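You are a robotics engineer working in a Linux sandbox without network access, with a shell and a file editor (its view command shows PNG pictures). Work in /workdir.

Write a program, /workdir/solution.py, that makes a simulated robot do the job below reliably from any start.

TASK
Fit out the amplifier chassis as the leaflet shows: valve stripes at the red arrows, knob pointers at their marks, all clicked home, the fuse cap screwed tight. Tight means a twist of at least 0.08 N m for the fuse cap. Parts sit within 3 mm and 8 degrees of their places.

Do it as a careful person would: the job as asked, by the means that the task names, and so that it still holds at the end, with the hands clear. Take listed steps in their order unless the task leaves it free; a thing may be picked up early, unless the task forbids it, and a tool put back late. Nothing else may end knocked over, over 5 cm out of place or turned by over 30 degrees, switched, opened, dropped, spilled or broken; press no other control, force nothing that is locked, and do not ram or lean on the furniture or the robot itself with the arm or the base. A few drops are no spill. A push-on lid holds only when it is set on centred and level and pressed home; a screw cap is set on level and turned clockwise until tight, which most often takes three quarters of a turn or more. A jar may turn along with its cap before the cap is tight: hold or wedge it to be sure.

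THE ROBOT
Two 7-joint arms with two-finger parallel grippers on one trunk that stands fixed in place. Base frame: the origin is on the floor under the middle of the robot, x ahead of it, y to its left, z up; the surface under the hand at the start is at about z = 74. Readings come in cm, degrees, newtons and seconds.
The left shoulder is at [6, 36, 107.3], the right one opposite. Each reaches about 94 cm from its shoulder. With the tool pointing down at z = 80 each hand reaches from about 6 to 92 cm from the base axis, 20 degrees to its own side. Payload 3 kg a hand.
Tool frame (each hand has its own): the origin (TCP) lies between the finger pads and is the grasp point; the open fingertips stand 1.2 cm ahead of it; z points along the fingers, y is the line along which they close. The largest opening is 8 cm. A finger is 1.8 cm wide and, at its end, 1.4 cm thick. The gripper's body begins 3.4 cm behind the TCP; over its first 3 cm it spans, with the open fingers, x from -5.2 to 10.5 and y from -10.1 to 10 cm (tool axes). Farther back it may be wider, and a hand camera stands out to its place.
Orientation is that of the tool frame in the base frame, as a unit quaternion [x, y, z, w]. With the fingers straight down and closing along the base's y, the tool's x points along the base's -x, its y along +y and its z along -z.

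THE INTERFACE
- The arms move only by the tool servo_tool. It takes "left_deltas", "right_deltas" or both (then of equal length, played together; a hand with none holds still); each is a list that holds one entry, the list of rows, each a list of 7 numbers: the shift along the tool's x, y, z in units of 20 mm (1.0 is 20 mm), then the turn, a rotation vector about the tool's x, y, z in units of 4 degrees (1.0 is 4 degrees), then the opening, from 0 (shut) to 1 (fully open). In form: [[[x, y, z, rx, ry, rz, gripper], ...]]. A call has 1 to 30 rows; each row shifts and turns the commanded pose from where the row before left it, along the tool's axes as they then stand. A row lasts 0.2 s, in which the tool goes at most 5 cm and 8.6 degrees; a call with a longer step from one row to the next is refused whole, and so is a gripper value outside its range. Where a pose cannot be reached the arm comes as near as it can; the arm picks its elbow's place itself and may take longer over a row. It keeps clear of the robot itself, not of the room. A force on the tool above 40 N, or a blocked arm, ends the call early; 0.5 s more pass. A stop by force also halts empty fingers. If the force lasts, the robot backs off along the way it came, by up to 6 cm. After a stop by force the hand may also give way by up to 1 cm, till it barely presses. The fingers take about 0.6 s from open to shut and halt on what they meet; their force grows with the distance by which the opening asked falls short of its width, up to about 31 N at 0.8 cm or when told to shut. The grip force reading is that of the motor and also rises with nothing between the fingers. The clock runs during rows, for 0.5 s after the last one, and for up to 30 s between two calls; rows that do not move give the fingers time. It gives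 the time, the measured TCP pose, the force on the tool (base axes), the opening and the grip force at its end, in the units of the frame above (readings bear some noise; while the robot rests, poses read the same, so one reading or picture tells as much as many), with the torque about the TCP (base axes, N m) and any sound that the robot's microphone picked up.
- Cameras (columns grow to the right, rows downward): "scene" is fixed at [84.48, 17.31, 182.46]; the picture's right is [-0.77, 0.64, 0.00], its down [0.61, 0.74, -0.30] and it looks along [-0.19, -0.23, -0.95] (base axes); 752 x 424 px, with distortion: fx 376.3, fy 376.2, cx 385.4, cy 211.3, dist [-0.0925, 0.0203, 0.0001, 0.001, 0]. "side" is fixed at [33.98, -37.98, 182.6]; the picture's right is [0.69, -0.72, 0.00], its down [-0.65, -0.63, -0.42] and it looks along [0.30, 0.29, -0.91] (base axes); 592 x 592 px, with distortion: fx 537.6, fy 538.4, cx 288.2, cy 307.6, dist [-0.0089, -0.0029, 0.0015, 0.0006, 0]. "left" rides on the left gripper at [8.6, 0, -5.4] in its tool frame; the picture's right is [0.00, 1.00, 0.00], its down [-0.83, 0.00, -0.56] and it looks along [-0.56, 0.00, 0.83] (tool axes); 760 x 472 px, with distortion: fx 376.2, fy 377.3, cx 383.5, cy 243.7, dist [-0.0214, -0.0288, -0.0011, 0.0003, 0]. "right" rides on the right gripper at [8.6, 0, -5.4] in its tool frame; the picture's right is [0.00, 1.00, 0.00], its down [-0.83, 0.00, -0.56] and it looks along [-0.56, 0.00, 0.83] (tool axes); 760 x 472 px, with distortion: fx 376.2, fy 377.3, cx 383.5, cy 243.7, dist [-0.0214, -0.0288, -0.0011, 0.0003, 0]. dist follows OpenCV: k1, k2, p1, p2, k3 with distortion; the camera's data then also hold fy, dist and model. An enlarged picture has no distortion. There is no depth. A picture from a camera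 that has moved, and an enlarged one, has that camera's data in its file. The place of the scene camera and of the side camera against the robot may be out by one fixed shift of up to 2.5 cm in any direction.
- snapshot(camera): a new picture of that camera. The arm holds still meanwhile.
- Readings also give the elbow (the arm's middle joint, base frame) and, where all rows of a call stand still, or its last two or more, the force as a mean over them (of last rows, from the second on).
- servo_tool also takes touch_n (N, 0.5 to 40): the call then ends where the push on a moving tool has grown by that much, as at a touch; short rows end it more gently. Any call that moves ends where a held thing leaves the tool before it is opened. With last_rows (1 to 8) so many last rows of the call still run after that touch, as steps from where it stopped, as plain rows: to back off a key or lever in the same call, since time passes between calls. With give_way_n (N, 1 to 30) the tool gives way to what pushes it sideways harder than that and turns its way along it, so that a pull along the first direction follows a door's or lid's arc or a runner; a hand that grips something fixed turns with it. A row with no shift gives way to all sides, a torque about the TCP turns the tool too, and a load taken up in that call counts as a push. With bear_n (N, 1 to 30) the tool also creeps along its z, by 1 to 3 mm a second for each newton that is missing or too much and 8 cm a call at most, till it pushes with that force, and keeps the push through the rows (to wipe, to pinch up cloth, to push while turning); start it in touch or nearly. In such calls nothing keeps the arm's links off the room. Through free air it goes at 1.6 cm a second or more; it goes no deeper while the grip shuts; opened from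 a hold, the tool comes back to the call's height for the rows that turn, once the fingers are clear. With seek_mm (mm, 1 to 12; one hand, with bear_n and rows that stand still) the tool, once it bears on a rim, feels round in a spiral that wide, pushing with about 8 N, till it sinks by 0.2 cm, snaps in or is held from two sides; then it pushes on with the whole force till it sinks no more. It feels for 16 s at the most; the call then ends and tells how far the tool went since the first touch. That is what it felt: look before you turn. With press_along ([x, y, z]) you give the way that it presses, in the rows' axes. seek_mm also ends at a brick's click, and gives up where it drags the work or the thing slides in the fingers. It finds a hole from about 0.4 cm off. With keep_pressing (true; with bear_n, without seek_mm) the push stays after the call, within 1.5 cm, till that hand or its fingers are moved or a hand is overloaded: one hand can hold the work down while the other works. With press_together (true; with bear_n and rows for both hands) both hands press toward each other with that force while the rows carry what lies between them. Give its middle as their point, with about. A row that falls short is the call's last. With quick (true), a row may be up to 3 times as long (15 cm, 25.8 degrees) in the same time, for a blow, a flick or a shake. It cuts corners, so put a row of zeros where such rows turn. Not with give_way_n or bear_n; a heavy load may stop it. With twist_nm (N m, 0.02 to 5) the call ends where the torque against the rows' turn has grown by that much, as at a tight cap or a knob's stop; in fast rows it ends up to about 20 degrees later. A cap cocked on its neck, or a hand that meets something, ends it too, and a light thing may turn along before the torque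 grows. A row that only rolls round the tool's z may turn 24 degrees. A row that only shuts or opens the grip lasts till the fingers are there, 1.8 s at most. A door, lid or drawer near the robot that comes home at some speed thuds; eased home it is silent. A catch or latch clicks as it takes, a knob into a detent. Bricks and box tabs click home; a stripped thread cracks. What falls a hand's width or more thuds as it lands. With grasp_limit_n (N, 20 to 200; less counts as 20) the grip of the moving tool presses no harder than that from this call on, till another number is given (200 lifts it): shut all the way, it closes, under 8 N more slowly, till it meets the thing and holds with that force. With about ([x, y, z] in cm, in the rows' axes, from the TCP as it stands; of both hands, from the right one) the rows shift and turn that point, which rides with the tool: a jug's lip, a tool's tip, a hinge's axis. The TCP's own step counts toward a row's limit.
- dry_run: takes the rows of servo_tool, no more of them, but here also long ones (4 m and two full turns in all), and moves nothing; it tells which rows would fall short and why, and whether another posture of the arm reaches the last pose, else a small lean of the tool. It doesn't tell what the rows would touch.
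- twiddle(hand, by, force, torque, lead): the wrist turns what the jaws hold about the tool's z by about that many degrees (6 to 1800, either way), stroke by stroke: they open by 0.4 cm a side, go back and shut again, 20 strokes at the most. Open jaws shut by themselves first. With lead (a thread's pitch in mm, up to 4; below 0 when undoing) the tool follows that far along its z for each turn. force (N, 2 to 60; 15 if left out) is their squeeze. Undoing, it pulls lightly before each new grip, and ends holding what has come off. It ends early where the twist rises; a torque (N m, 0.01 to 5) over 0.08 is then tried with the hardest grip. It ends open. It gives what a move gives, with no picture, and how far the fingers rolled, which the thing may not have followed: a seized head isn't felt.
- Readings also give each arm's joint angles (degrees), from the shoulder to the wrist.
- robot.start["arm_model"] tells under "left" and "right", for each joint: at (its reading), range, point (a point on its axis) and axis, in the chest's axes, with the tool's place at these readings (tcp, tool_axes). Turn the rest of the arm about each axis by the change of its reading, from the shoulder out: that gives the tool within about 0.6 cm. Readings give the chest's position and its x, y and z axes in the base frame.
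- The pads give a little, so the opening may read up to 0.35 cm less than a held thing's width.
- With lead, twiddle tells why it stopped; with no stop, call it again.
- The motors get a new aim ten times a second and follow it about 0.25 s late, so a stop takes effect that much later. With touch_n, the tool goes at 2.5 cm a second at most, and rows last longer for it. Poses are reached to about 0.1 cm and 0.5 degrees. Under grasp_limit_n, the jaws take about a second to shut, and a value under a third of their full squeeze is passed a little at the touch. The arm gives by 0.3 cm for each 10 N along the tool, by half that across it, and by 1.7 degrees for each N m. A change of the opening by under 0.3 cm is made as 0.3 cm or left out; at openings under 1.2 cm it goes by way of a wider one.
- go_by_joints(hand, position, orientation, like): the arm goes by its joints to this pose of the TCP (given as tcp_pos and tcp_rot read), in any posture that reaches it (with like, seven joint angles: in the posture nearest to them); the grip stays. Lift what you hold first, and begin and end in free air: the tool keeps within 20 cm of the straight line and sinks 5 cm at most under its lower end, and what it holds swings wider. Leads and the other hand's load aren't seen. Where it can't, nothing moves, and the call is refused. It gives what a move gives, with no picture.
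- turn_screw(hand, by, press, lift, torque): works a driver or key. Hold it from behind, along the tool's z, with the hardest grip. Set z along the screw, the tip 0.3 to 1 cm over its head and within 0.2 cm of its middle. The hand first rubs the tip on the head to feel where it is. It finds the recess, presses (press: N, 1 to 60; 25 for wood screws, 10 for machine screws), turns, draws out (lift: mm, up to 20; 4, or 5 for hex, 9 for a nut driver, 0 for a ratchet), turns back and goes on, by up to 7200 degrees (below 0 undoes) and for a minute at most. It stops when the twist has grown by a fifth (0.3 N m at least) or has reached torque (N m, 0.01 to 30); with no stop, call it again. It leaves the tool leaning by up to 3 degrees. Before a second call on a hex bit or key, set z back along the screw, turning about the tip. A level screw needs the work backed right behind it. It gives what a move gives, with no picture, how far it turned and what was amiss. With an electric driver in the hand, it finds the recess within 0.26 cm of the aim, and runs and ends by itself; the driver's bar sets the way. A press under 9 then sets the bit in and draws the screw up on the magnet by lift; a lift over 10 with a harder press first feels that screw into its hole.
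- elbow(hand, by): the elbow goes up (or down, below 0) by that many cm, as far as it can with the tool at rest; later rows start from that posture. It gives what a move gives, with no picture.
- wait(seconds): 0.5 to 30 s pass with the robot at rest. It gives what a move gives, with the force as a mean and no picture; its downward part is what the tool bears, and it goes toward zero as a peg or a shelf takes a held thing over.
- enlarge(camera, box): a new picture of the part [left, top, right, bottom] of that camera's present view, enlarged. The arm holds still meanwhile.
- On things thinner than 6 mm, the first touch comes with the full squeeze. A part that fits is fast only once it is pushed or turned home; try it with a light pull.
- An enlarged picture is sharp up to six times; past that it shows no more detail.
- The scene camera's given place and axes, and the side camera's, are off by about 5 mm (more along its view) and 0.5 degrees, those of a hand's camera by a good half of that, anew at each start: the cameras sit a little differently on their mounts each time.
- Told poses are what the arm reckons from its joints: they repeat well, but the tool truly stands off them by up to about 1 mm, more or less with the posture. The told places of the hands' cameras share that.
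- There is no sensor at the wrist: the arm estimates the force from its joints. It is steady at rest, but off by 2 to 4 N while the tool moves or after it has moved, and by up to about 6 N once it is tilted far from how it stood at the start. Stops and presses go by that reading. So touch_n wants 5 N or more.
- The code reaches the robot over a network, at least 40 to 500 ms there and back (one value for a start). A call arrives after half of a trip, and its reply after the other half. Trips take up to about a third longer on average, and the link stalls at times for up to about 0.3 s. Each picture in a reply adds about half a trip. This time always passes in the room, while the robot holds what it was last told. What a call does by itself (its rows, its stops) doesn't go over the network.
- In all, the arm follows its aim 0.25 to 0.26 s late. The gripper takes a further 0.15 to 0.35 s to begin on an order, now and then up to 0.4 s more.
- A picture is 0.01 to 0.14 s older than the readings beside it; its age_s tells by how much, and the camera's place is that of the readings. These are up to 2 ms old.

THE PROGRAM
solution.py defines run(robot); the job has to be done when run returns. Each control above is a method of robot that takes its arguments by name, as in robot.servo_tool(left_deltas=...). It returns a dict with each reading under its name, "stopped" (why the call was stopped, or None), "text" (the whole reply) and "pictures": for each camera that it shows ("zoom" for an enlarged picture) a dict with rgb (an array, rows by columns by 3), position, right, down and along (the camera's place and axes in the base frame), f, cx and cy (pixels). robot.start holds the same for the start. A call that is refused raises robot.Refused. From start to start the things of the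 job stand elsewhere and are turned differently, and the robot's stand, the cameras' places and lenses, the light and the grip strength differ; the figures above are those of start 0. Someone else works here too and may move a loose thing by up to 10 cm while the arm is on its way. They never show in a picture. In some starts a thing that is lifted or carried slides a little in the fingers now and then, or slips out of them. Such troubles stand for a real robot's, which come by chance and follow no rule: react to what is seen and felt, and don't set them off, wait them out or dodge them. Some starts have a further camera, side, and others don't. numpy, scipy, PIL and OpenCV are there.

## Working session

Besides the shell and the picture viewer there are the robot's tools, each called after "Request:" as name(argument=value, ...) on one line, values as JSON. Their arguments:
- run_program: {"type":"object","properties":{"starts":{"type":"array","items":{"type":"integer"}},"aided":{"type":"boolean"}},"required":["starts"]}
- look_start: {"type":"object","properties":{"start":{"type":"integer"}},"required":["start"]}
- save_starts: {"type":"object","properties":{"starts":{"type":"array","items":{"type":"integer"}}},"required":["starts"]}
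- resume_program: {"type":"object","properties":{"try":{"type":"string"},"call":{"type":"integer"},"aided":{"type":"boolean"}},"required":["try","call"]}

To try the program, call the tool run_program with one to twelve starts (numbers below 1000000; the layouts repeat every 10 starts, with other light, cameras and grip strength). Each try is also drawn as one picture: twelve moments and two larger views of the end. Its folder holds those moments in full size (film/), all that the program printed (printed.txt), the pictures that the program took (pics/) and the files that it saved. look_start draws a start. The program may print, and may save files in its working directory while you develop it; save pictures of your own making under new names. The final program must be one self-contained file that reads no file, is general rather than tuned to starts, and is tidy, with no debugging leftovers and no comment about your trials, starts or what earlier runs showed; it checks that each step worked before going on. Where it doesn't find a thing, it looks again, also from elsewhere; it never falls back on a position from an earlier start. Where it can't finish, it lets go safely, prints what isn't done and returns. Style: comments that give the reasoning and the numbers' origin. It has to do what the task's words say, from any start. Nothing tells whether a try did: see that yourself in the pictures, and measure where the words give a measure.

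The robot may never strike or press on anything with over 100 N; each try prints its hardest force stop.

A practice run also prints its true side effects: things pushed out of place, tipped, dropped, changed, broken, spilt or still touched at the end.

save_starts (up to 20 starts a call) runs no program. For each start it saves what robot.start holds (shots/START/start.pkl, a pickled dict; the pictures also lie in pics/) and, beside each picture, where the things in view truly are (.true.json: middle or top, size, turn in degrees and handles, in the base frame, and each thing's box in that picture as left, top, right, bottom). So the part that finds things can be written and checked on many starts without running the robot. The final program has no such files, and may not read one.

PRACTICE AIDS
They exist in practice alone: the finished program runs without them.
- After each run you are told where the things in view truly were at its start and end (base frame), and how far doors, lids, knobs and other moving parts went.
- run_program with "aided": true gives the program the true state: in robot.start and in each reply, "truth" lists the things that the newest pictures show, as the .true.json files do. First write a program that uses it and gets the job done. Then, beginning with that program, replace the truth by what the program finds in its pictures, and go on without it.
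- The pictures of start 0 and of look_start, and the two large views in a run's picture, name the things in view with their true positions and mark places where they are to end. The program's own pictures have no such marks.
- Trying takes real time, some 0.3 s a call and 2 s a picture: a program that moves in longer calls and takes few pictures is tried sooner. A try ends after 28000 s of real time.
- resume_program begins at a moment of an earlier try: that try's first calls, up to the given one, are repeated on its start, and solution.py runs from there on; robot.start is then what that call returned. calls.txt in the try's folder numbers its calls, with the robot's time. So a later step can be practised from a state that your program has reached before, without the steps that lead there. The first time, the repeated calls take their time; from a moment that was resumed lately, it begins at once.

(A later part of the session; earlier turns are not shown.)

```bash
cd /workdir && cat src/50_arm.py src/60_plan.py
```

```text
# ---------------------------------------------------------------------------------------------
# An arm with its hand and camera
# ---------------------------------------------------------------------------------------------

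class Mishap(Exception):
    """A step didn't work out."""


class Moved(Mishap):
    """The chassis has been moved."""


class Missing(Mishap):
    """No part of a kind that is needed has been found."""


def finger_points():
    """The skin of the finger on the +y side, from its pad; it thickens towards the hand."""
    points = []
    for z in (1.2, 0.7, 0.1, -0.6, -1.4, -2.3, -3.2):
        thick = np.interp(z, [-2.3, 1.2], [2.6, 1.4])
        points += [grid([-0.95, 0.95], [0.0, thick / 2, thick], [z]), grid([-0.32, 0.32], [0.0, thick], [z])]
    return np.concatenate(points)


def body_points():
    """The skin of the gripper's body, the box on its back, the camera with its bracket and the wrist."""
    across = np.linspace(-10.1, 10.1, 17)
    points = [grid([-2.1, -0.7, 0.7, 2.1], across, [-3.4]), grid([-5.2, -3.8], [-1.7, 0.0, 1.7], [-4.9, -6.6, -8.3])]
    points += [grid([-half, half], across, [z]) for z, half in ((-4.8, 2.3), (-6.3, 2.5), (-8.0, 2.8), (-10.0, 3.2))]
    points += [grid([x], [-2.2, -0.7, 0.7, 2.2], [z]) for x, z in
               ((4.5, -8.6), (6.0, -7.8), (7.6, -6.6), (8.6, -5.6), (9.7, -5.2), (10.6, -6.2), (11.3, -7.3), (9.5, -9.0))]
    return np.concatenate(points + [circle(0, 0, z, 4.7, 14)[:, :3] for z in (-11.0, -13.5, -16.0)])


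FINGER, BODY = finger_points(), body_points()
BOWL = np.concatenate([circle(0, 0, -np.cos(a), np.sin(a), n)[:, :3] for a, n in ((0.0, 1), (0.6, 7), (1.2, 11))])


def fingers(openings):
    """The skins of both fingers in the tool's frame, for one opening or for each of several."""
    one = FINGER + np.multiply.outer(openings, [0.0, 0.5, 0.0])[..., None, :]
    return np.concatenate([one, one * [1, -1, 1]], axis=-2)


class Arm:
    def __init__(self, robot, side):
        self.robot, self.side, self.reply = robot, side, robot.start
        self.sign = 1.0 if side == "left" else -1.0
        self.shoulder = np.add(robot.start["chest position"], robot.start["arm_model"][side]["point"][0])
        camera = robot.start["pictures"][side]
        told = frame(np.transpose([camera[k] for k in ("right", "down", "along")]), camera["position"])
        self.lens = np.linalg.inv(self.tool) @ told
        self.f, self.centre = camera["f"], np.array([camera["cx"], camera["cy"]])
        self.size = np.array(camera["rgb"].shape[1::-1])
        self.mount, self.white = np.eye(4), np.ones(3)  # the camera's errors; calibrate() sets them
        self.aperture = 8.0                             # the opening asked
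        self.load, self.hold = None, None               # the part in the fingers, and its pose in the tool's frame
        self.home = frame(DOWN, self.shoulder + [32.0, 12.0 * self.sign, 0.0])  # clear of the other arm's work

    @property
    def tool(self):
        return frame(Rotation.from_quat(self.reply[self.side + "_tcp_rot"]).as_matrix(), self.reply[self.side + "_tcp_pos"])

    @property
    def opening(self):
        return self.reply[self.side + "_opening"]

    def is_at(self, pose):
        error = np.linalg.inv(pose) @ self.tool
        return norm(place_of(error)) < 0.25 and np.degrees(Rotation.from_matrix(error[:3, :3]).magnitude()) < 1.5

    def heard(self, sound):
        return any(sound in line for line in self.reply["text"].splitlines() if "heard" in line)

    # ---- what it can reach

    def posture(self, poses):
        """The strain (infinite out of reach) and the skin of the wrist for these poses of the tool.

        The lengths and ranges are those of robot.start["arm_model"]: upper arm 32.66, forearm 39.28
        with a kink of 12.1 degrees, and the last joint's axis 8.8 from the wrist, 20.7 behind the
        TCP.  The elbow is taken to stand upright over the line from shoulder to wrist.
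        """
        along, x = axis_of(poses), poses[..., :3, 0]
        flange = place_of(poses) - 20.7 * along
        forearm = unit(flange - self.shoulder)
        for _ in range(8):
            back = unit(dot(forearm, along)[..., None] * along - forearm)
            wrist = flange + 8.8 * back
            reach, out = norm(wrist - self.shoulder), unit((wrist - self.shoulder) * [1, 1, 0])
            bend = np.arccos(np.clip((reach ** 2 + 39.28 ** 2 - 32.66 ** 2) / (2 * reach * 39.28), -1, 1))
            pitch = (np.arccos((wrist - self.shoulder)[..., 2] / reach) + bend + np.radians(12.1))[..., None]
            forearm = np.sin(pitch) * out + np.cos(pitch) * UP
        left = np.cross(along, back)
        roll, flex = angle_between(left, np.cross(UP, out)), angle_between(forearm, along)
        twist = wrap(self.sign * np.degrees(np.arctan2(-dot(np.cross(back, x), along), dot(back, x))) + 45.0)
        # Each of these runs from 0, where it is easy, to 1 at a limit that leaves some room to spare.
        strains = np.stack([(reach - 66.0) / 4.7, (32.0 - reach) / 8.0, (roll - 50.0) / 50.0, (35.0 - flex) / 20.0,
                            (flex - 130.0) / 30.0, (np.abs(twist) - 110.0) / 40.0,
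                            (-self.sign * poses[..., 1, 3] - 8.0) / 16.0]).clip(0.0)
        strain = np.where(strains.max(0) < 1.0, np.square(strains).sum(0), np.inf)
        joints = np.stack([wrist, wrist + 8.0 * left, wrist + 7.0 * left - 11.0 * forearm, flange], axis=-2)
        return strain, (joints[..., None, :] + 5.8 * BOWL).reshape(joints.shape[:-2] + (-1, 3))

    def between(self, start, goal, stride):
        """Poses from one to another, turning the way round that the last joint's range allows."""
        ends = []
        for pose in (start, goal):
            lean = swing(-UP, axis_of(pose))
            yaw = bearing((turn(-lean) @ pose[:3, :3] @ DOWN)[:, 0])
            middle = bearing(place_of(pose) - self.shoulder) - 45.0 * self.sign
            ends.append(np.r_[place_of(pose), lean, middle + wrap(yaw - middle)])
        way = ends[1] - ends[0]
        degrees = min(8.0, 3.0 * stride)  # a row may turn by 8.6 degrees
        steps = np.linspace(*ends, int(max(norm(way[:3]) / stride, (norm(way[3:6]) + abs(way[6])) / degrees)) + 2)
        return frame(turn(steps[:, 3:6]) @ yawed(steps[:, 6]) @ DOWN, steps[:, :3])

    # ---- moving

    def follow(self, poses, **how):
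        """Go through these poses from the first one on.  Tells why the arm stopped early, if it did."""
        steps = np.linalg.inv(poses[:-1]) @ poses[1:]
        rows = np.c_[place_of(steps) / 2.0, Rotation.from_matrix(steps[:, :3, :3]).as_rotvec(degrees=True) / 4.0,
                     np.full(len(steps), self.aperture / 8.0)]
        for first in range(0, len(rows), 30):
            self.reply = self.robot.servo_tool(**{self.side + "_deltas": [rows[first:first + 30].tolist()]}, **how)
            if self.load and self.opening < min(self.load.kind.radius, 0.5):
                raise Mishap(f"the {self.load.kind.name} slipped out of the fingers")
            if self.reply["stopped"]:
                break
        return self.reply["stopped"]

    def glide(self, goal, stride=3.0, **how):
        return self.follow(self.between(self.tool, goal, stride), **how)

    def stand(self, rows, **how):
        return self.follow(np.array([self.tool] * (rows + 1)), **how)

    def grip(self, aperture):
        self.aperture = aperture
        self.stand(1)

    def release(self, aperture):
        self.load = None
        self.grip(aperture)

    # ---- looking

    def viewpoints(self, target, azimuth, slant, distance):
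        """Poses of the tool from which the camera looks at a point along these headings and slants."""
        axes = yawed(azimuth) @ turn(np.outer(20.0 - slant, [0, 1, 0])) @ DOWN  # 20 degrees in, the fingers are out of the way
        ray = heading(azimuth) * np.sin(np.radians(slant))[:, None] - np.outer(np.cos(np.radians(slant)), UP)
        return frame(axes, target - distance[:, None] * ray - axes @ place_of(self.lens))

    def picture(self, target, width):
        """An enlarged picture that is about that many cm wide at a point."""
        x, y, depth = carry(np.linalg.inv(self.tool @ self.lens), [target])[0]
        half = self.size / 2 * np.clip(width * self.f / depth / self.size[0], 1 / 6, 1)
        middle = np.clip(self.centre + self.f * np.array([x, y]) / depth, half, self.size - half)
        reply = self.robot.enlarge(camera=self.side, box=[int(v) for v in np.r_[middle - half, middle + half]])
        view = View(reply["pictures"]["zoom"], self, target)
        for finger in np.split(fingers(self.opening + 0.1), 2):
            view.hide(carry(view.tool, finger * [1.15, 1.0, 1.0] + 0.1 * UP))
        return view


# ---------------------------------------------------------------------------------------------
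# Planning.  The hand comes to each part and leaves it straight up and down, so a height map of
# the bench tells which poses are free.
# ---------------------------------------------------------------------------------------------

SPINS = np.arange(0.0, 360.0, 10.0)
MARGINS = (0.12, 0.5, 0.9, 1.4, 2.0)                # room kept around things, from tight to ample
CRAMP = np.array([np.inf, 6.0, 2.5, 1.0, 0.0])      # the cost of having none, the least, ... of that room
DETOUR = 8.0                                        # the cost of putting a part down on the way


@dataclass
class Grasps:
    """All the ways to take a kind of part."""
    poses: np.ndarray        # of the tool in the part's frame, by spin about its axis and by grasp
    widths: np.ndarray
    openings: np.ndarray     # of the fingers as they come and go
    costs: np.ndarray


@lru_cache(maxsize=None)
def grasps_of(kind):
    """The fingers close across the part, pitched from its top (0) to its foot (180), or on its ends."""
    found = []
    pitches = np.r_[np.arange(0.0, 61.0, 7.5), np.arange(75.0, 166.0, 15.0)]
    line_of_touch = np.arange(kind.body[-1][0], kind.length - 0.5 * bool(kind.shape.dome), 0.05)
    for pitch, station in itertools.product(np.r_[pitches, -pitches[1:], 180.0], kind.stations):
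        if abs(pitch) > 90.0 and kind.topsy:
            station = kind.length - station
        axes, radius = turn([0.0, pitch, 0.0]) @ DOWN, kind.body[-1][2]
        cos, sin = np.abs(heading(pitch)[:2])
        # The bite is how far the axis passes ahead of the TCP.  For a lying part it follows from
        # how far the pad's leading corner (0.95 aside, 1.2 ahead) may dig past the axis.
        digs = np.array([radius - 0.2, 0.3] + [0.08] * bool(cos < 0.01) if sin > 0.4 else [])
        for bite in np.unique(np.r_[0.0, 0.5, 1.2 - (digs - 0.95 * cos) / max(sin, 0.4)].clip(0.0).round(2)):
            tcp = station * UP - bite * axes[:, 2]
            x, _, z = ((np.outer(line_of_touch, UP) - tcp) @ axes).T
            touch = 0.05 * np.sum((np.abs(x) < 0.95) & (z > -0.7) & (z < 1.2))
            dig = (1.2 - bite) * sin + 0.95 * cos
            if touch >= min(0.7, 1.2 * radius):
                cost = 2.5 * max(1.9 - touch, 0.0) + 12.0 * max(0.6 - dig, 0.0) + 0.4 * bite
                found.append((frame(axes, tcp - kind.length / 2 * UP), 2 * radius, cost))
    if 3.0 < kind.length < 7.0 and kind.radius > 0.5:
        # Taken by its ends it squares itself to the pads, so they may come a little askew.
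        for side, skew, roll, bite in itertools.product((90.0, -90.0), (0.0, 10.0, -10.0), (0.0, 6.0, -6.0), (0.3, 0.6)):
            axes = turn([0.0, 90.0, 0.0]) @ DOWN @ yawed(side + skew) @ turn([roll, 0.0, 0.0])
            found.append((frame(axes, -bite * axes[:, 2]), kind.length, 4.0 + bite + 0.2 * (abs(skew) + abs(roll))))
    poses, widths, costs = (np.array(column * 2) for column in zip(*found))
    snug = np.arange(len(poses)) >= len(found)  # each grasp with 1 cm to spare on each side, and with 0.4
    return Grasps(frame(yawed(SPINS))[:, None] @ poses, widths, np.minimum(widths + np.where(snug, 0.8, 2.0), 8.0), costs + 1.5 * snug)


class Room:
    """The free space over the bench, with one part left out: the one that is to be moved."""

    def __init__(self, bench, *without):
        self.bench, self.heights = bench, np.maximum(bench.fixed, bench.supports())
        top = bench.chassis[2, 3]
        raise_to(self.heights, carry(bench.chassis, corners(*TRANSFORMER)), top + TRANSFORMER[2][1])
        for spots, radius, height in FITTINGS:
            for spot in spots:
                raise_to(self.heights, carry(bench.chassis, circle(*spot, 0.0, radius)[:, :3]), top + height)
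        for part in bench.parts:
            if part not in without:
                raise_over(self.heights, part.kind, part.pose)
        things = (self.heights > bench.ground + 0.05).astype(np.float32)
        discs = [cv2.getStructuringElement(cv2.MORPH_ELLIPSE, (2 * round(margin / CELL) + 1,) * 2) for margin in MARGINS]
        self.grown = np.dstack([cv2.dilate(self.heights + 0.4 * margin * things, disc) + 0.12 for margin, disc in zip(MARGINS, discs)])

    def cramp(self, points, rank, itself):
        """How many of the margins each set of points keeps; the body's rank is one above the fingers'."""
        cells, z = cells_of(points), points[..., 2]
        room = np.min(z[..., None] - self.grown[..., rank:rank + 4][cells], axis=-2)
        return np.sum(room > rank * np.array([0.1, 0.4, 0.7, 1.0]), axis=-1) * np.all(itself[cells] < z - 0.4 * rank, axis=-1)

    def costs(self, arms, tools, openings, kind=None, pose=None):
        """For each arm the cost of each pose of the tool, around a part of some kind at some pose."""
        itself = np.zeros(MAP_SIZE, np.float32)
        if kind:
            raise_over(itself, kind, pose)
        shape, openings = tools.shape[:-2], np.broadcast_to(openings, tools.shape[:-2]).ravel()
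        tools = tools.reshape(-1, 4, 4).astype(np.float32)
        lean, roll = angle_between(axis_of(tools), -UP), np.abs(angle_between(tools[:, :3, 1], UP) - 90.0)
        live = np.flatnonzero((lean < 61.0) & (roll < 31.0))
        kept = self.cramp(carry(tools[live], fingers(openings[live]).astype(np.float32)), 0, itself)
        live, kept = live[kept > 0], kept[kept > 0]
        kept = np.minimum(kept, self.cramp(carry(tools[live], BODY.astype(np.float32)), 1, itself))
        live, kept = live[kept > 0], kept[kept > 0]
        costs = np.full((len(arms), len(tools)), np.inf)
        for row, arm in zip(costs, arms) if len(live) else ():
            strain, wrist = arm.posture(tools[live])
            strain = np.maximum(strain, arm.posture(shifted(tools[live], 7.0 * UP))[0])
            row[live] = CRAMP[np.minimum(kept, self.cramp(wrist, 1, itself))] + 3.0 * strain + (lean[live] / 30.0) ** 2 + (roll[live] / 10.0) ** 2
        return costs.reshape((len(arms),) + shape)

    def table(self, arms, kind, pose):
        """The costs by arm, spin and grasp for taking a part at a pose, or for leaving it there."""
        grasps = grasps_of(kind)
        return self.costs(arms, pose @ grasps.poses, grasps.openings, kind, pose) + grasps.costs / 2

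    def shortfall(self, arm, tools, load=True):
        """By how much each pose of the tool lies too low for a passage with what the hand holds."""
        points = np.r_[fingers(arm.opening), fingers(max(arm.aperture, arm.opening)), BODY]
        if arm.load and load:
            points = np.r_[points, arm.load.kind.hull(arm.hold)]
        points = np.concatenate([carry(tools, points), arm.posture(tools)[1]], axis=-2)
        return (self.grown[..., -1][cells_of(points)] + 1.0 - points[..., 2]).max(-1)

    def hidden(self, points, eyes):
        """For each eye the share of these points that something hides from it."""
        rays = points[:, None] + unit(eyes[:, None] - points)[:, :, None] * np.arange(1.0, 14.0)[:, None]
        return np.mean(np.any(rays[..., 2] < self.heights[cells_of(rays)], axis=-1), axis=-1)

    def route(self, arm, goal):
        """Straight up, across as low as is safe (a part that slips then falls least), and straight down."""
        direct = arm.between(arm.tool, goal, 1.0)
        needed = direct[:, 2, 3] + self.shortfall(arm, direct).clip(0.0)
        needed = ndimage.maximum_filter1d(needed, 7)  # the arm lags and so cuts corners
        ridge = np.minimum(np.maximum.accumulate(needed), np.maximum.accumulate(needed[::-1])[::-1])
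        ridge = np.max(ridge[:, None] - 0.7 * np.abs(np.subtract.outer(*[np.arange(len(ridge))] * 2)), axis=0)
        across = shifted(direct, np.outer(ridge - direct[:, 2, 3], UP))
        across = across[np.unique(np.r_[0:len(across):2, len(across) - 1])]
        return np.concatenate([arm.between(direct[0], across[0], 2.0), across, arm.between(across[-1], goal, 2.0)])

    def open_spots(self, anchors):
        """Near each anchor the most open place on the bare, level table or mat."""
        bench = self.bench
        free = CELL * cv2.distanceTransform(((self.heights <= bench.ground) & bench.bare).astype(np.uint8), cv2.DIST_L2, 3)
        level = cv2.morphologyEx(bench.ground, cv2.MORPH_GRADIENT, np.ones((25, 25))) == 0
        cells = np.argwhere(level & (free > 4.0))
        spots = np.c_[CORNER + CELL * cells, bench.ground[tuple(cells.T)]]
        merit, chosen = np.minimum(free[tuple(cells.T)], 11.0), []
        for anchor in anchors if len(spots) else ():
            chosen.append(spots[np.argmax(merit - 0.35 * norm((spots - anchor)[:, :2]))])
            merit = merit - 20.0 * (norm(spots - chosen[-1]) < 5.0)
        return chosen

    def rest_for(self, arm):
        """The best pose in which an arm can leave what it holds, as it holds it; None if there is none."""
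        kind, pose = arm.load.kind, arm.tool @ arm.hold
        along, goals = axis_of(pose), []
        ways = [(unit(along * [1, 1, 0]), kind.radius)] + [(UP, kind.length / 2)] * (kind is not FUSE)
        for spot, (axis, height) in itertools.product(self.open_spots([place_of(pose)] * 3), ways):
            goals.append(frame(turn(swing(along, axis)) @ pose[:3, :3], spot + height * UP))
        goals += [hole for hole in self.bench.holes(kind) if self.heights[cells_of(place_of(hole))] < self.bench.table + 2.5]
        choices = []
        for goal in goals:
            spun = frame(yawed(SPINS) @ goal[:3, :3], place_of(goal))
            costs = self.costs([arm], spun @ np.linalg.inv(arm.hold), min(arm.opening + 2.0, 8.0))[0]
            choices.append((costs.min() + 0.1 * norm(place_of(goal) - place_of(pose)), spun[costs.argmin()]))
        cost, goal = min(choices, key=lambda choice: choice[0], default=(np.inf, None))
        return goal if np.isfinite(cost) else None


@dataclass
class Move:
    """An arm takes a part with the tool at one pose and lets go of it with the tool at another."""
    cost: float
    arm: Arm
    start: np.ndarray
    end: np.ndarray
    width: float
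    opening: float
    seat: Seat = None        # None where the part is only put down


class Planner:
    """Finds the next move that brings a part nearer to its seat."""

    def __init__(self, bench, arms, part, seat, *ignored):
        self.arms, self.part, self.kind, self.seat = arms, part, part.kind, seat
        self.room, self.grasps = Room(bench, part, *ignored), grasps_of(part.kind)
        self.pose = part.pose
        if part.tilt > 45.0:  # spin its frame so that some grasps come from straight above
            self.pose = part.pose @ frame(yawed(bearing(part.pose[2, :3])))
        self.keyed = bool(self.kind.mark) and part.marked and part.tilt <= 45.0
        self.taking = self.room.table(arms, self.kind, self.pose)

    def effort(self):
        """A rough cost, for choosing among parts of one kind."""
        return self.taking.min() + DETOUR * (self.part.tilt > 6.0)

    @cached_property
    def seating(self):
        costs = self.room.table(self.arms, self.kind, self.seat.pose(self.room.bench.chassis))
        lean = angle_between(axis_of(self.grasps.poses[0]), -UP)
        if self.kind is FUSE_CAP:  # it is screwed on about the tool's own axis, to and fro by 50 degrees
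            return ndimage.maximum_filter1d(np.where(lean < 1.0, costs, np.inf), 11, axis=1, mode="wrap")
        return costs + (lean / 12.0) ** 2

    @cached_property
    def spots(self):
        middle = np.mean([arm.shoulder for arm in self.arms], axis=0) + [46.0, 0.0, 0.0]
        anchors = [self.part.place, place_of(self.seat.pose(self.room.bench.chassis)), middle, middle + [0, 20, 0], middle - [0, 20, 0]]
        return self.room.open_spots(anchors)

    @cached_property
    def stands(self):
        """The part upright on each open spot, with the costs there.  The fuse is too slim to stand."""
        poses = [frame(place=spot + self.kind.length / 2 * UP) for spot in self.spots if self.kind is not FUSE]
        return [(pose, self.room.table(self.arms, self.kind, pose)) for pose in poses]

    def move(self, pose, leaving, later, seat=None):
        """The best move to a pose.  later: the cost of the rest, for each spin that the part may get there."""
        spins = range(len(SPINS)) if np.ndim(later) else [0]
        totals = np.array([self.taking + np.roll(leaving, -k, axis=1) + np.ravel(later)[k] for k in spins], np.float32)
        k, arm, spin, grasp = np.unravel_index(totals.argmin(), totals.shape)
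        start, end = self.pose @ self.grasps.poses[spin, grasp], pose @ self.grasps.poses[(spin + k) % len(SPINS), grasp]
        return Move(totals.min() + 0.04 * norm(place_of(end) - place_of(start)), self.arms[arm], start, end,
                    self.grasps.widths[grasp], self.grasps.openings[grasp], seat)

    def home(self):
        """Straight to the seat.  A part that lies or leans is not known well enough for that."""
        if self.part.tilt > 6.0 and self.kind is not FUSE or self.kind.mark and not self.keyed:
            return []
        return [self.move(self.seat.pose(self.room.bench.chassis), self.seating, 0.0 if self.keyed else np.zeros(len(SPINS)), self.seat)]

    def upright(self):
        """To stand on an open spot from which either arm can take it to the seat."""
        moves = []
        for pose, costs in self.stands:
            later = np.array([np.min(np.roll(costs, -k, axis=1) + self.seating) for k in range(len(SPINS))])
            later = later if self.keyed else np.full(len(SPINS), later.min())
            moves.append(self.move(pose, costs, DETOUR + later + 0.04 * norm(place_of(pose) - place_of(self.seat.pose(self.room.bench.chassis)))))
        return moves

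    def lying(self):
        """To lie on an open spot, turned so that it can be stood up from there."""
        onward = np.min([costs.min(1) for _, costs in self.stands] or [self.seating.min(1)], axis=0)
        moves = []
        for spot, along in itertools.product(self.spots[::2], heading(np.arange(0.0, 360.0, 60.0))):
            pose = frame(np.transpose([UP, np.cross(along, UP), along]), spot + self.kind.radius * UP)
            costs = self.room.table(self.arms, self.kind, pose)
            moves.append(self.move(pose, costs, np.full(len(SPINS), 2 * DETOUR + 5.0 + np.min(costs.min(1) + onward))))
        return moves

    def best(self, *stages):
        """The cheapest move, or None.  Detours are only worked out where they may pay."""
        moves = []
        for rank, stage in enumerate(stages or (self.home, self.upright, self.lying)):
            if np.isfinite(self.taking.min()) and all(move.cost > rank * DETOUR + self.taking.min() + 4.0 for move in moves):
                moves += [move for move in stage() if np.isfinite(move.cost)]
        return min(moves, key=lambda move: move.cost, default=None)
```

```bash
cd /workdir && cat src/70_scout.py src/80_job.py
```

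```text
# ---------------------------------------------------------------------------------------------
# Getting about and looking.  One arm works at a time; the other waits at its home.
# ---------------------------------------------------------------------------------------------

TABLE = np.array([68.0, 0.0, 74.0])      # a point on the table, in the middle of what both arms reach


class Lost(Mishap):
    """A part isn't where it was thought to be."""

    def __init__(self, part, why):
        super().__init__(f"the {part.kind.name} {why}")
        self.part = part


def seen_from(arm, target, azimuth, slant):
    """A liking for lines of sight with that slant, that far to the side of the one from the shoulder."""
    wish = np.cos(np.radians(slant)) * UP - np.sin(np.radians(slant)) * heading(bearing(target - arm.shoulder) + azimuth)
    return lambda rays: -angle_between(rays, wish) / 6.0


def unlike(views, target):
    """A liking for lines of sight that are slanted and far from those of the views taken."""
    taken = [place_of(view.camera) - target for view in views]
    return lambda rays: (np.min([np.full(len(rays), 65.0)] + [angle_between(rays, ray) for ray in taken], axis=0) / 14.0
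                         - np.abs(angle_between(rays, UP) - 36.0) / 20.0)


class Scout:
    def __init__(self, robot):
        self.arms = [Arm(robot, "left"), Arm(robot, "right")]
        # Until the chassis is found, this stands for things of any height that may be on the table.
        self.bench = Bench(frame(place=TABLE + (MAT_HEIGHT + CHASSIS_HEIGHT) * UP))
        self.bench.fixed += 13.0

    def travel(self, arm, goal):
        room = Room(self.bench, arm.load)
        for mover, pose in [(other, other.home) for other in self.arms if other is not arm] + [(arm, goal)]:
            for _ in range(3):  # a row that falls short is a call's last
                if mover.is_at(pose):
                    break
                if why := mover.follow(room.route(mover, pose)):
                    raise Mishap(f"the {mover.side} arm was stopped on its way: {why}")
        if not arm.is_at(goal):
            raise Mishap(f"the {arm.side} arm doesn't reach {place_of(goal).round()}")

    def look(self, arms, target, width, distance, liking, part=None):
        """A picture of a point, or of the part there, from the best place that a hand can get to."""
        room = Room(self.bench, part)
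        azimuth, slant, farther = grid(np.arange(0, 360, 15), np.arange(8, 58, 7), [0, 5, 10]).T
        choices = []
        for arm in arms:
            tools = arm.viewpoints(target, azimuth, slant, distance + farther)
            eyes = place_of(tools @ arm.lens)
            way = norm(place_of(tools) - place_of(arm.tool)) / 40.0 + angle_between(tools[:, :3, 0], arm.tool[:3, 0]) / 180.0
            costs = 2.0 * arm.posture(tools)[0] + 0.15 * farther + way - liking(unit(eyes - target))
            if part:
                costs += 6.0 * room.hidden(part.kind.hull(part.pose)[::5], eyes)
            costs[room.shortfall(arm, tools) > -1.0] = np.inf
            choices.append((costs.min(), arm, tools[costs.argmin()]))
        cost, arm, tool = min(choices, key=lambda choice: choice[0])
        if np.isinf(cost):
            return []
        self.travel(arm, tool)
        return [arm.picture(target, width)]

    def arm_for(self, point):
        return min(self.arms, key=lambda arm: norm(point - arm.shoulder))

    def locate(self):
        """Find the chassis in wide pictures; then fit it, and the cameras' mounts, in close ones."""
        for azimuth, arm in itertools.product((0.0, 40.0, -40.0), self.arms):
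            target = TABLE + [0.0, 8.0 * arm.sign, 5.0]
            chassis = find_chassis(self.look([arm], target, 200.0, 42.0, seen_from(arm, target, azimuth, 25.0)), TABLE)
            if chassis is None:
                continue
            self.bench.move_chassis(chassis)
            views = []
            for arm in sorted(self.arms, key=lambda other: other is not arm):
                target = place_of(chassis) + [0.0, 4.0 * arm.sign, 0.0]
                for side, slant in ((65, 36), (0, 8), (0, 45), (-65, 36)):
                    views += self.look([arm], target, 30.0, 27.0, seen_from(arm, target, side, slant))
            for view in views:
                self.bench.mask(view)
            chassis = calibrate(views, chassis, self.arms)
            if all(sight_chassis(view, chassis) is not None for view in views):
                return self.bench.move_chassis(chassis)
        raise Mishap("the chassis is nowhere to be seen")

    def survey(self, slant=22.0):
        """Picture the table around the chassis, patch by patch and from two sides, and map it."""
        middle, views, wide = place_of(self.bench.chassis), [], []
        for arm in sorted(self.arms, key=lambda arm: arm.is_at(arm.home)):
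            patches = [(-21, 9), (-21, 27), (-21, 44), (-4, 44), (-4, 27), (13, 27), (13, 44)]
            targets = [middle + [x, y * arm.sign, -3.8] for x, y in patches]
            for side, order in ((45.0, targets), (-45.0, targets[::-1])):
                for target in order:
                    views += self.look([arm], target, 36.0, 38.0, seen_from(arm, target, side, slant))
            target = middle + [0.0, 12.0 * arm.sign, 0.0]
            wide += self.look([arm], target, 200.0, 42.0, seen_from(arm, target, 0.0, slant + 3.0))
        self.bench.find_furniture(views + wide)
        self.bench.find_anew(views, middle + [-4.0, 0.0, 0.0], (27.0, 55.0))

    def search_near(self, point):
        """Look around a point for the parts that are missing, also on the chassis."""
        target, arm, views = np.r_[point[:2], self.bench.supports()[cells_of(point)] + 1.0], self.arm_for(point), []
        for side, slant in ((60, 29), (0, 8), (0, 36), (-60, 29)):
            views += self.look([arm], target, 42.0, 36.0, seen_from(arm, target, side, slant))
        self.bench.find_anew(views, target, (14.7, 14.7))

    def study(self, part, views=()):
        """Look at a part closely, from more sides until its pose is sure and its mark is read."""
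        kind, views = part.kind, list(views)
        part.marked, sure = False, False
        for count in range(2, 6):
            for _ in range(count - len(views)):
                views += self.look(self.arms, part.place, kind.length + 8.0, 20.0, unlike(views, part.place), part)
            for view in views:
                self.bench.mask(view, part)
            pose = polish(views, kind, part.pose)
            sure = agreement(views, kind.shape, pose[None])[0] > SURE
            if sure:
                part.pose = pose if part.seat else self.bench.settle(views, kind, pose)
                if not kind.mark or part.tilt > 45.0:
                    break
                if (pose := read_mark(views, kind, part.pose)) is not None:
                    part.pose, part.marked = pose, True
                    break
            elif count > 2:
                break
        if not sure:
            raise Lost(part, "isn't where it was")


# ---------------------------------------------------------------------------------------------
# The job
# ---------------------------------------------------------------------------------------------

MOVES = 10               # tries for one seat; a lying part takes three moves when all goes well
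TOUCH = 7.0              # a push that counts as a touch; the force reading drifts by up to 4 N


def squared(hold, endwise):
    """A part's pose in the tool's frame once the pads have centred it and turned it flat to them."""
    along = axis_of(hold) * ([0, 1, 0] if endwise else [1, 0, 1])
    return frame(turn(swing(axis_of(hold), along)) @ hold[:3, :3], place_of(hold) * [1, 0, 1])


class Job(Scout):

    # ---- taking and leaving

    def approach(self, part, move):
        """Come down around a part, after a last look at it from just above, and shut the fingers."""
        arm, kind = move.arm, part.kind
        rise = kind.hull(part.pose)[:, 2].max() + 1.5 - carry(move.start, fingers(move.opening))[:, 2].min()
        hover = shifted(move.start, max(rise, 3.5) * UP)
        arm.aperture = move.opening
        self.travel(arm, hover)
        view = arm.picture(part.place, kind.length + 6.0)
        self.bench.mask(view, part)
        pose, score = best_fit([view], kind.shape, part.pose[None], doubt((0.15, 0.15, 0.03), 0.5), (0.3, 0.2, 0.12))
        if score < SURE or norm(place_of(pose) - part.place) > 0.25:
            pose = part.pose
            self.study(part)
            if norm(place_of(pose) - part.place) > 0.2:
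                raise Mishap(f"the {kind.name} has moved")
            self.travel(arm, hover)
        start = shifted(move.start, place_of(pose) - part.place)
        arm.glide(shifted(start, 3.0 * UP))
        if arm.glide(start, 0.5, touch_n=TOUCH) and place_of(arm.tool)[2] > place_of(start)[2] + 0.25:
            raise Lost(part, "or something next to it is in the fingers' way")
        arm.grip(0.0)
        if not move.width - 0.45 < arm.opening < move.width + 0.5:  # the pads give by up to 0.35 cm
            raise Lost(part, "isn't between the fingers as it should be")
        arm.load, arm.hold = part, squared(np.linalg.inv(arm.tool) @ pose, move.width == kind.length)

    def lift(self, arm):
        if arm.glide(shifted(arm.tool, 1.6 * UP), 0.4, touch_n=20.0):
            raise Mishap(f"the {arm.load.kind.name} didn't come up freely")
        arm.load.seat = None

    def aim(self, arm, goal, lift, seat=None):
        """Hold the part that high over its goal, going by pictures of it in the fingers.

        Gives the tool's pose for the goal itself.  Where the chassis shows in the same picture,
        the errors of the arm and of the camera's mount drop out.
        """
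        kind, tool = arm.load.kind, goal @ np.linalg.inv(arm.hold)
        for _ in range(3):
            self.travel(arm, shifted(tool, lift * UP))
            view = arm.picture(place_of(arm.tool @ arm.hold) - 0.25 * kind.length * UP, kind.length + 9.0)
            arm.hold = np.linalg.inv(arm.tool) @ fit_held(view, kind, arm.tool @ arm.hold)
            seen = goal
            if seat:
                self.bench.mask(view, arm.load)
                view.hide(kind.hull(arm.tool @ arm.hold))
                if (chassis := sight_chassis(view, self.bench.chassis)) is None:
                    raise Moved("the chassis isn't where it was")
                seen = chassis @ np.linalg.inv(self.bench.chassis) @ goal
            before, tool = tool, seen @ np.linalg.inv(arm.hold)
            if norm(place_of(tool) - place_of(before)) < 0.35 and angle_between(axis_of(tool), axis_of(before)) < 3.0:
                break
        return tool

    def let_go(self, arm, opening):
        """Open the fingers and rise until they are clear of the part."""
        part = arm.load
        part.pose = arm.tool @ arm.hold
        arm.release(opening)
        rise = part.kind.hull(part.pose)[:, 2].max() + 1.5 - carry(arm.tool, fingers(opening))[:, 2].min()
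        arm.glide(shifted(arm.tool, max(rise, 3.5) * UP), 1.0)

    def put_down(self, arm, goal, opening):
        tool = self.aim(arm, goal, 1.5)
        arm.glide(shifted(tool, 0.45 * UP), 0.5)
        # Short rows keep the touch light, although the stop takes effect 0.25 s late.
        if not arm.glide(shifted(tool, -0.9 * UP), 0.08, touch_n=5.0):
            raise Mishap(f"the {arm.load.kind.name} met nothing to stand on")
        self.let_go(arm, opening)

    def put_aside(self, arm):
        """Put down what the hand holds, in any way in which it will rest."""
        if (goal := Room(self.bench, arm.load).rest_for(arm)) is None:
            raise Mishap(f"there is no room to put down the {arm.load.kind.name}")
        self.put_down(arm, goal, min(arm.opening + 2.0, 8.0))

    # ---- fitting

    def press(self, arm, tool, seat):
        """Feel the part into its seat and press it home.  Tells whether it went there."""
        push = dict(press_along=(-UP @ arm.tool[:3, :3]).tolist(), bear_n=seat.force)
        for _ in range(3):  # it may meet a rim more than once on its way
            arm.stand(5, seek_mm=4.0, **push)
            above = place_of(arm.tool)[2] - place_of(tool)[2]
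            if arm.heard("snap") or not seat.clicks and above < seat.slack:
                return True
            if above < 0.3:
                break
        # The arm gives by 0.03 cm for each N, so this is a firmer push than bear_n allows.
        if seat.clicks and above < 1.0:
            arm.glide(shifted(arm.tool, -1.6 * UP), 0.15, touch_n=33.0)
            return arm.heard("snap")
        return False

    def screw_on(self, arm, opening):
        """Turn the cap until the twist has twice in a row reached nearly twice what is asked for."""
        part, start, stops = arm.load, arm.tool, 0
        arm.load = None
        for _ in range(30):  # the thread takes about two turns, or 16 strokes
            arm.reply = arm.robot.twiddle(hand=arm.side, by=45.0, force=15.0, torque=0.15, lead=1.5)
            stops = stops + 1 if "twist" in (arm.reply["stopped"] or "") else 0
            arm.aperture = arm.opening
            start[2, 3] = arm.tool[2, 3]
            arm.glide(start)
            if stops == 2:
                break
        arm.load = part
        return stops == 2

    def install(self, arm, goal, move):
        part, seat = arm.load, move.seat
        if part.seat:  # it only has to be turned or pressed
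            tool = goal @ np.linalg.inv(arm.hold)
            arm.glide(frame(tool[:3, :3], [*tool[:2, 3], arm.tool[2, 3]]), 0.5)
        else:
            tool = self.aim(arm, goal, seat.mouth - seat.depth + 1.3, seat)
            arm.glide(shifted(tool, (seat.mouth - seat.depth + 0.5) * UP), 0.5)
            part.fast = False
        part.fast = part.fast or self.press(arm, tool, seat)
        if not part.fast and place_of(arm.tool)[2] > place_of(tool)[2] + 0.7:
            raise Mishap(f"the {part.kind.name} didn't go into its seat")
        if seat.kind is FUSE_CAP:
            part.fast = self.screw_on(arm, move.opening)
        part.seat = seat
        self.let_go(arm, move.opening)
        self.study(part, [arm.picture(part.place, part.kind.length + 6.0)])

    def is_home(self, part):
        """Whether a part is fast and well within the 0.3 cm and 8 degrees that are asked for."""
        error = np.linalg.inv(part.seat.pose(self.bench.chassis)) @ part.pose
        if norm(place_of(error)) > 0.9 or part.tilt > 12.0:
            part.seat, part.fast = None, False
        elif norm(place_of(error)) > 0.25 or part.tilt > 5.0:
            part.fast = False
        return part.fast and (not part.kind.mark or part.marked and abs(bearing(error[:3, 0])) < 4.5)

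    def advance(self, seat):
        """Make one move that brings a part nearer to this seat."""
        parts = ([part for part in self.bench.parts if part.seat is seat]
                 or [part for part in self.bench.parts if part.kind is seat.kind and not part.seat])
        if not parts:
            raise Missing(f"no {seat.kind.name} is to be seen")
        part = min(parts, key=lambda part: Planner(self.bench, self.arms, part, seat).effort())
        if not part.seat:
            self.study(part)
        move = Planner(self.bench, self.arms, part, seat).best()
        if move is None:
            raise Mishap(f"the {part.kind.name} can't be taken")
        goal = move.end @ np.linalg.inv(move.start) @ part.pose
        self.approach(part, move)
        if not (move.seat and part.seat):
            self.lift(move.arm)
        if move.seat:
            self.install(move.arm, goal, move)
        else:
            self.put_down(move.arm, goal, move.opening)

    def recover(self, mishap):
        """Get the hands free, and find again whatever has gone astray."""
        for arm in self.arms:
            if arm.load and arm.opening < min(arm.load.kind.radius, 0.5):
                mishap = Lost(arm.load, "fell")
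                arm.load.pose, arm.load.seat, arm.load = arm.tool @ arm.hold, None, None
            elif arm.load:
                self.put_aside(arm)
            if not arm.is_at(arm.home):
                arm.grip(min(arm.opening + 0.8, 8.0))
                arm.glide(shifted(arm.tool, 4.0 * UP), 1.0)
        if isinstance(mishap, Moved):
            self.locate()
        if isinstance(mishap, Lost):
            mishap.part.seat = None
            self.search_near(mishap.part.place)
        if isinstance(mishap, (Missing, Moved)):
            self.survey()

    def fit(self, seat):
        """Tells whether the seat got its part."""
        mishap = None
        for _ in range(MOVES):
            try:
                if mishap:
                    self.recover(mishap)
                mishap = None
                self.advance(seat)
                if any(part.seat is seat and self.is_home(part) for part in self.bench.parts):
                    return True
            except Mishap as trouble:
                print(f"Trouble: {trouble}.")
                mishap = trouble
        return False


def run(robot):
    job = Job(robot)
    job.locate()
    job.survey()
    for seat in SEATS:
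        job.fit(seat)
    job.travel(job.arms[0], job.arms[0].home)
```

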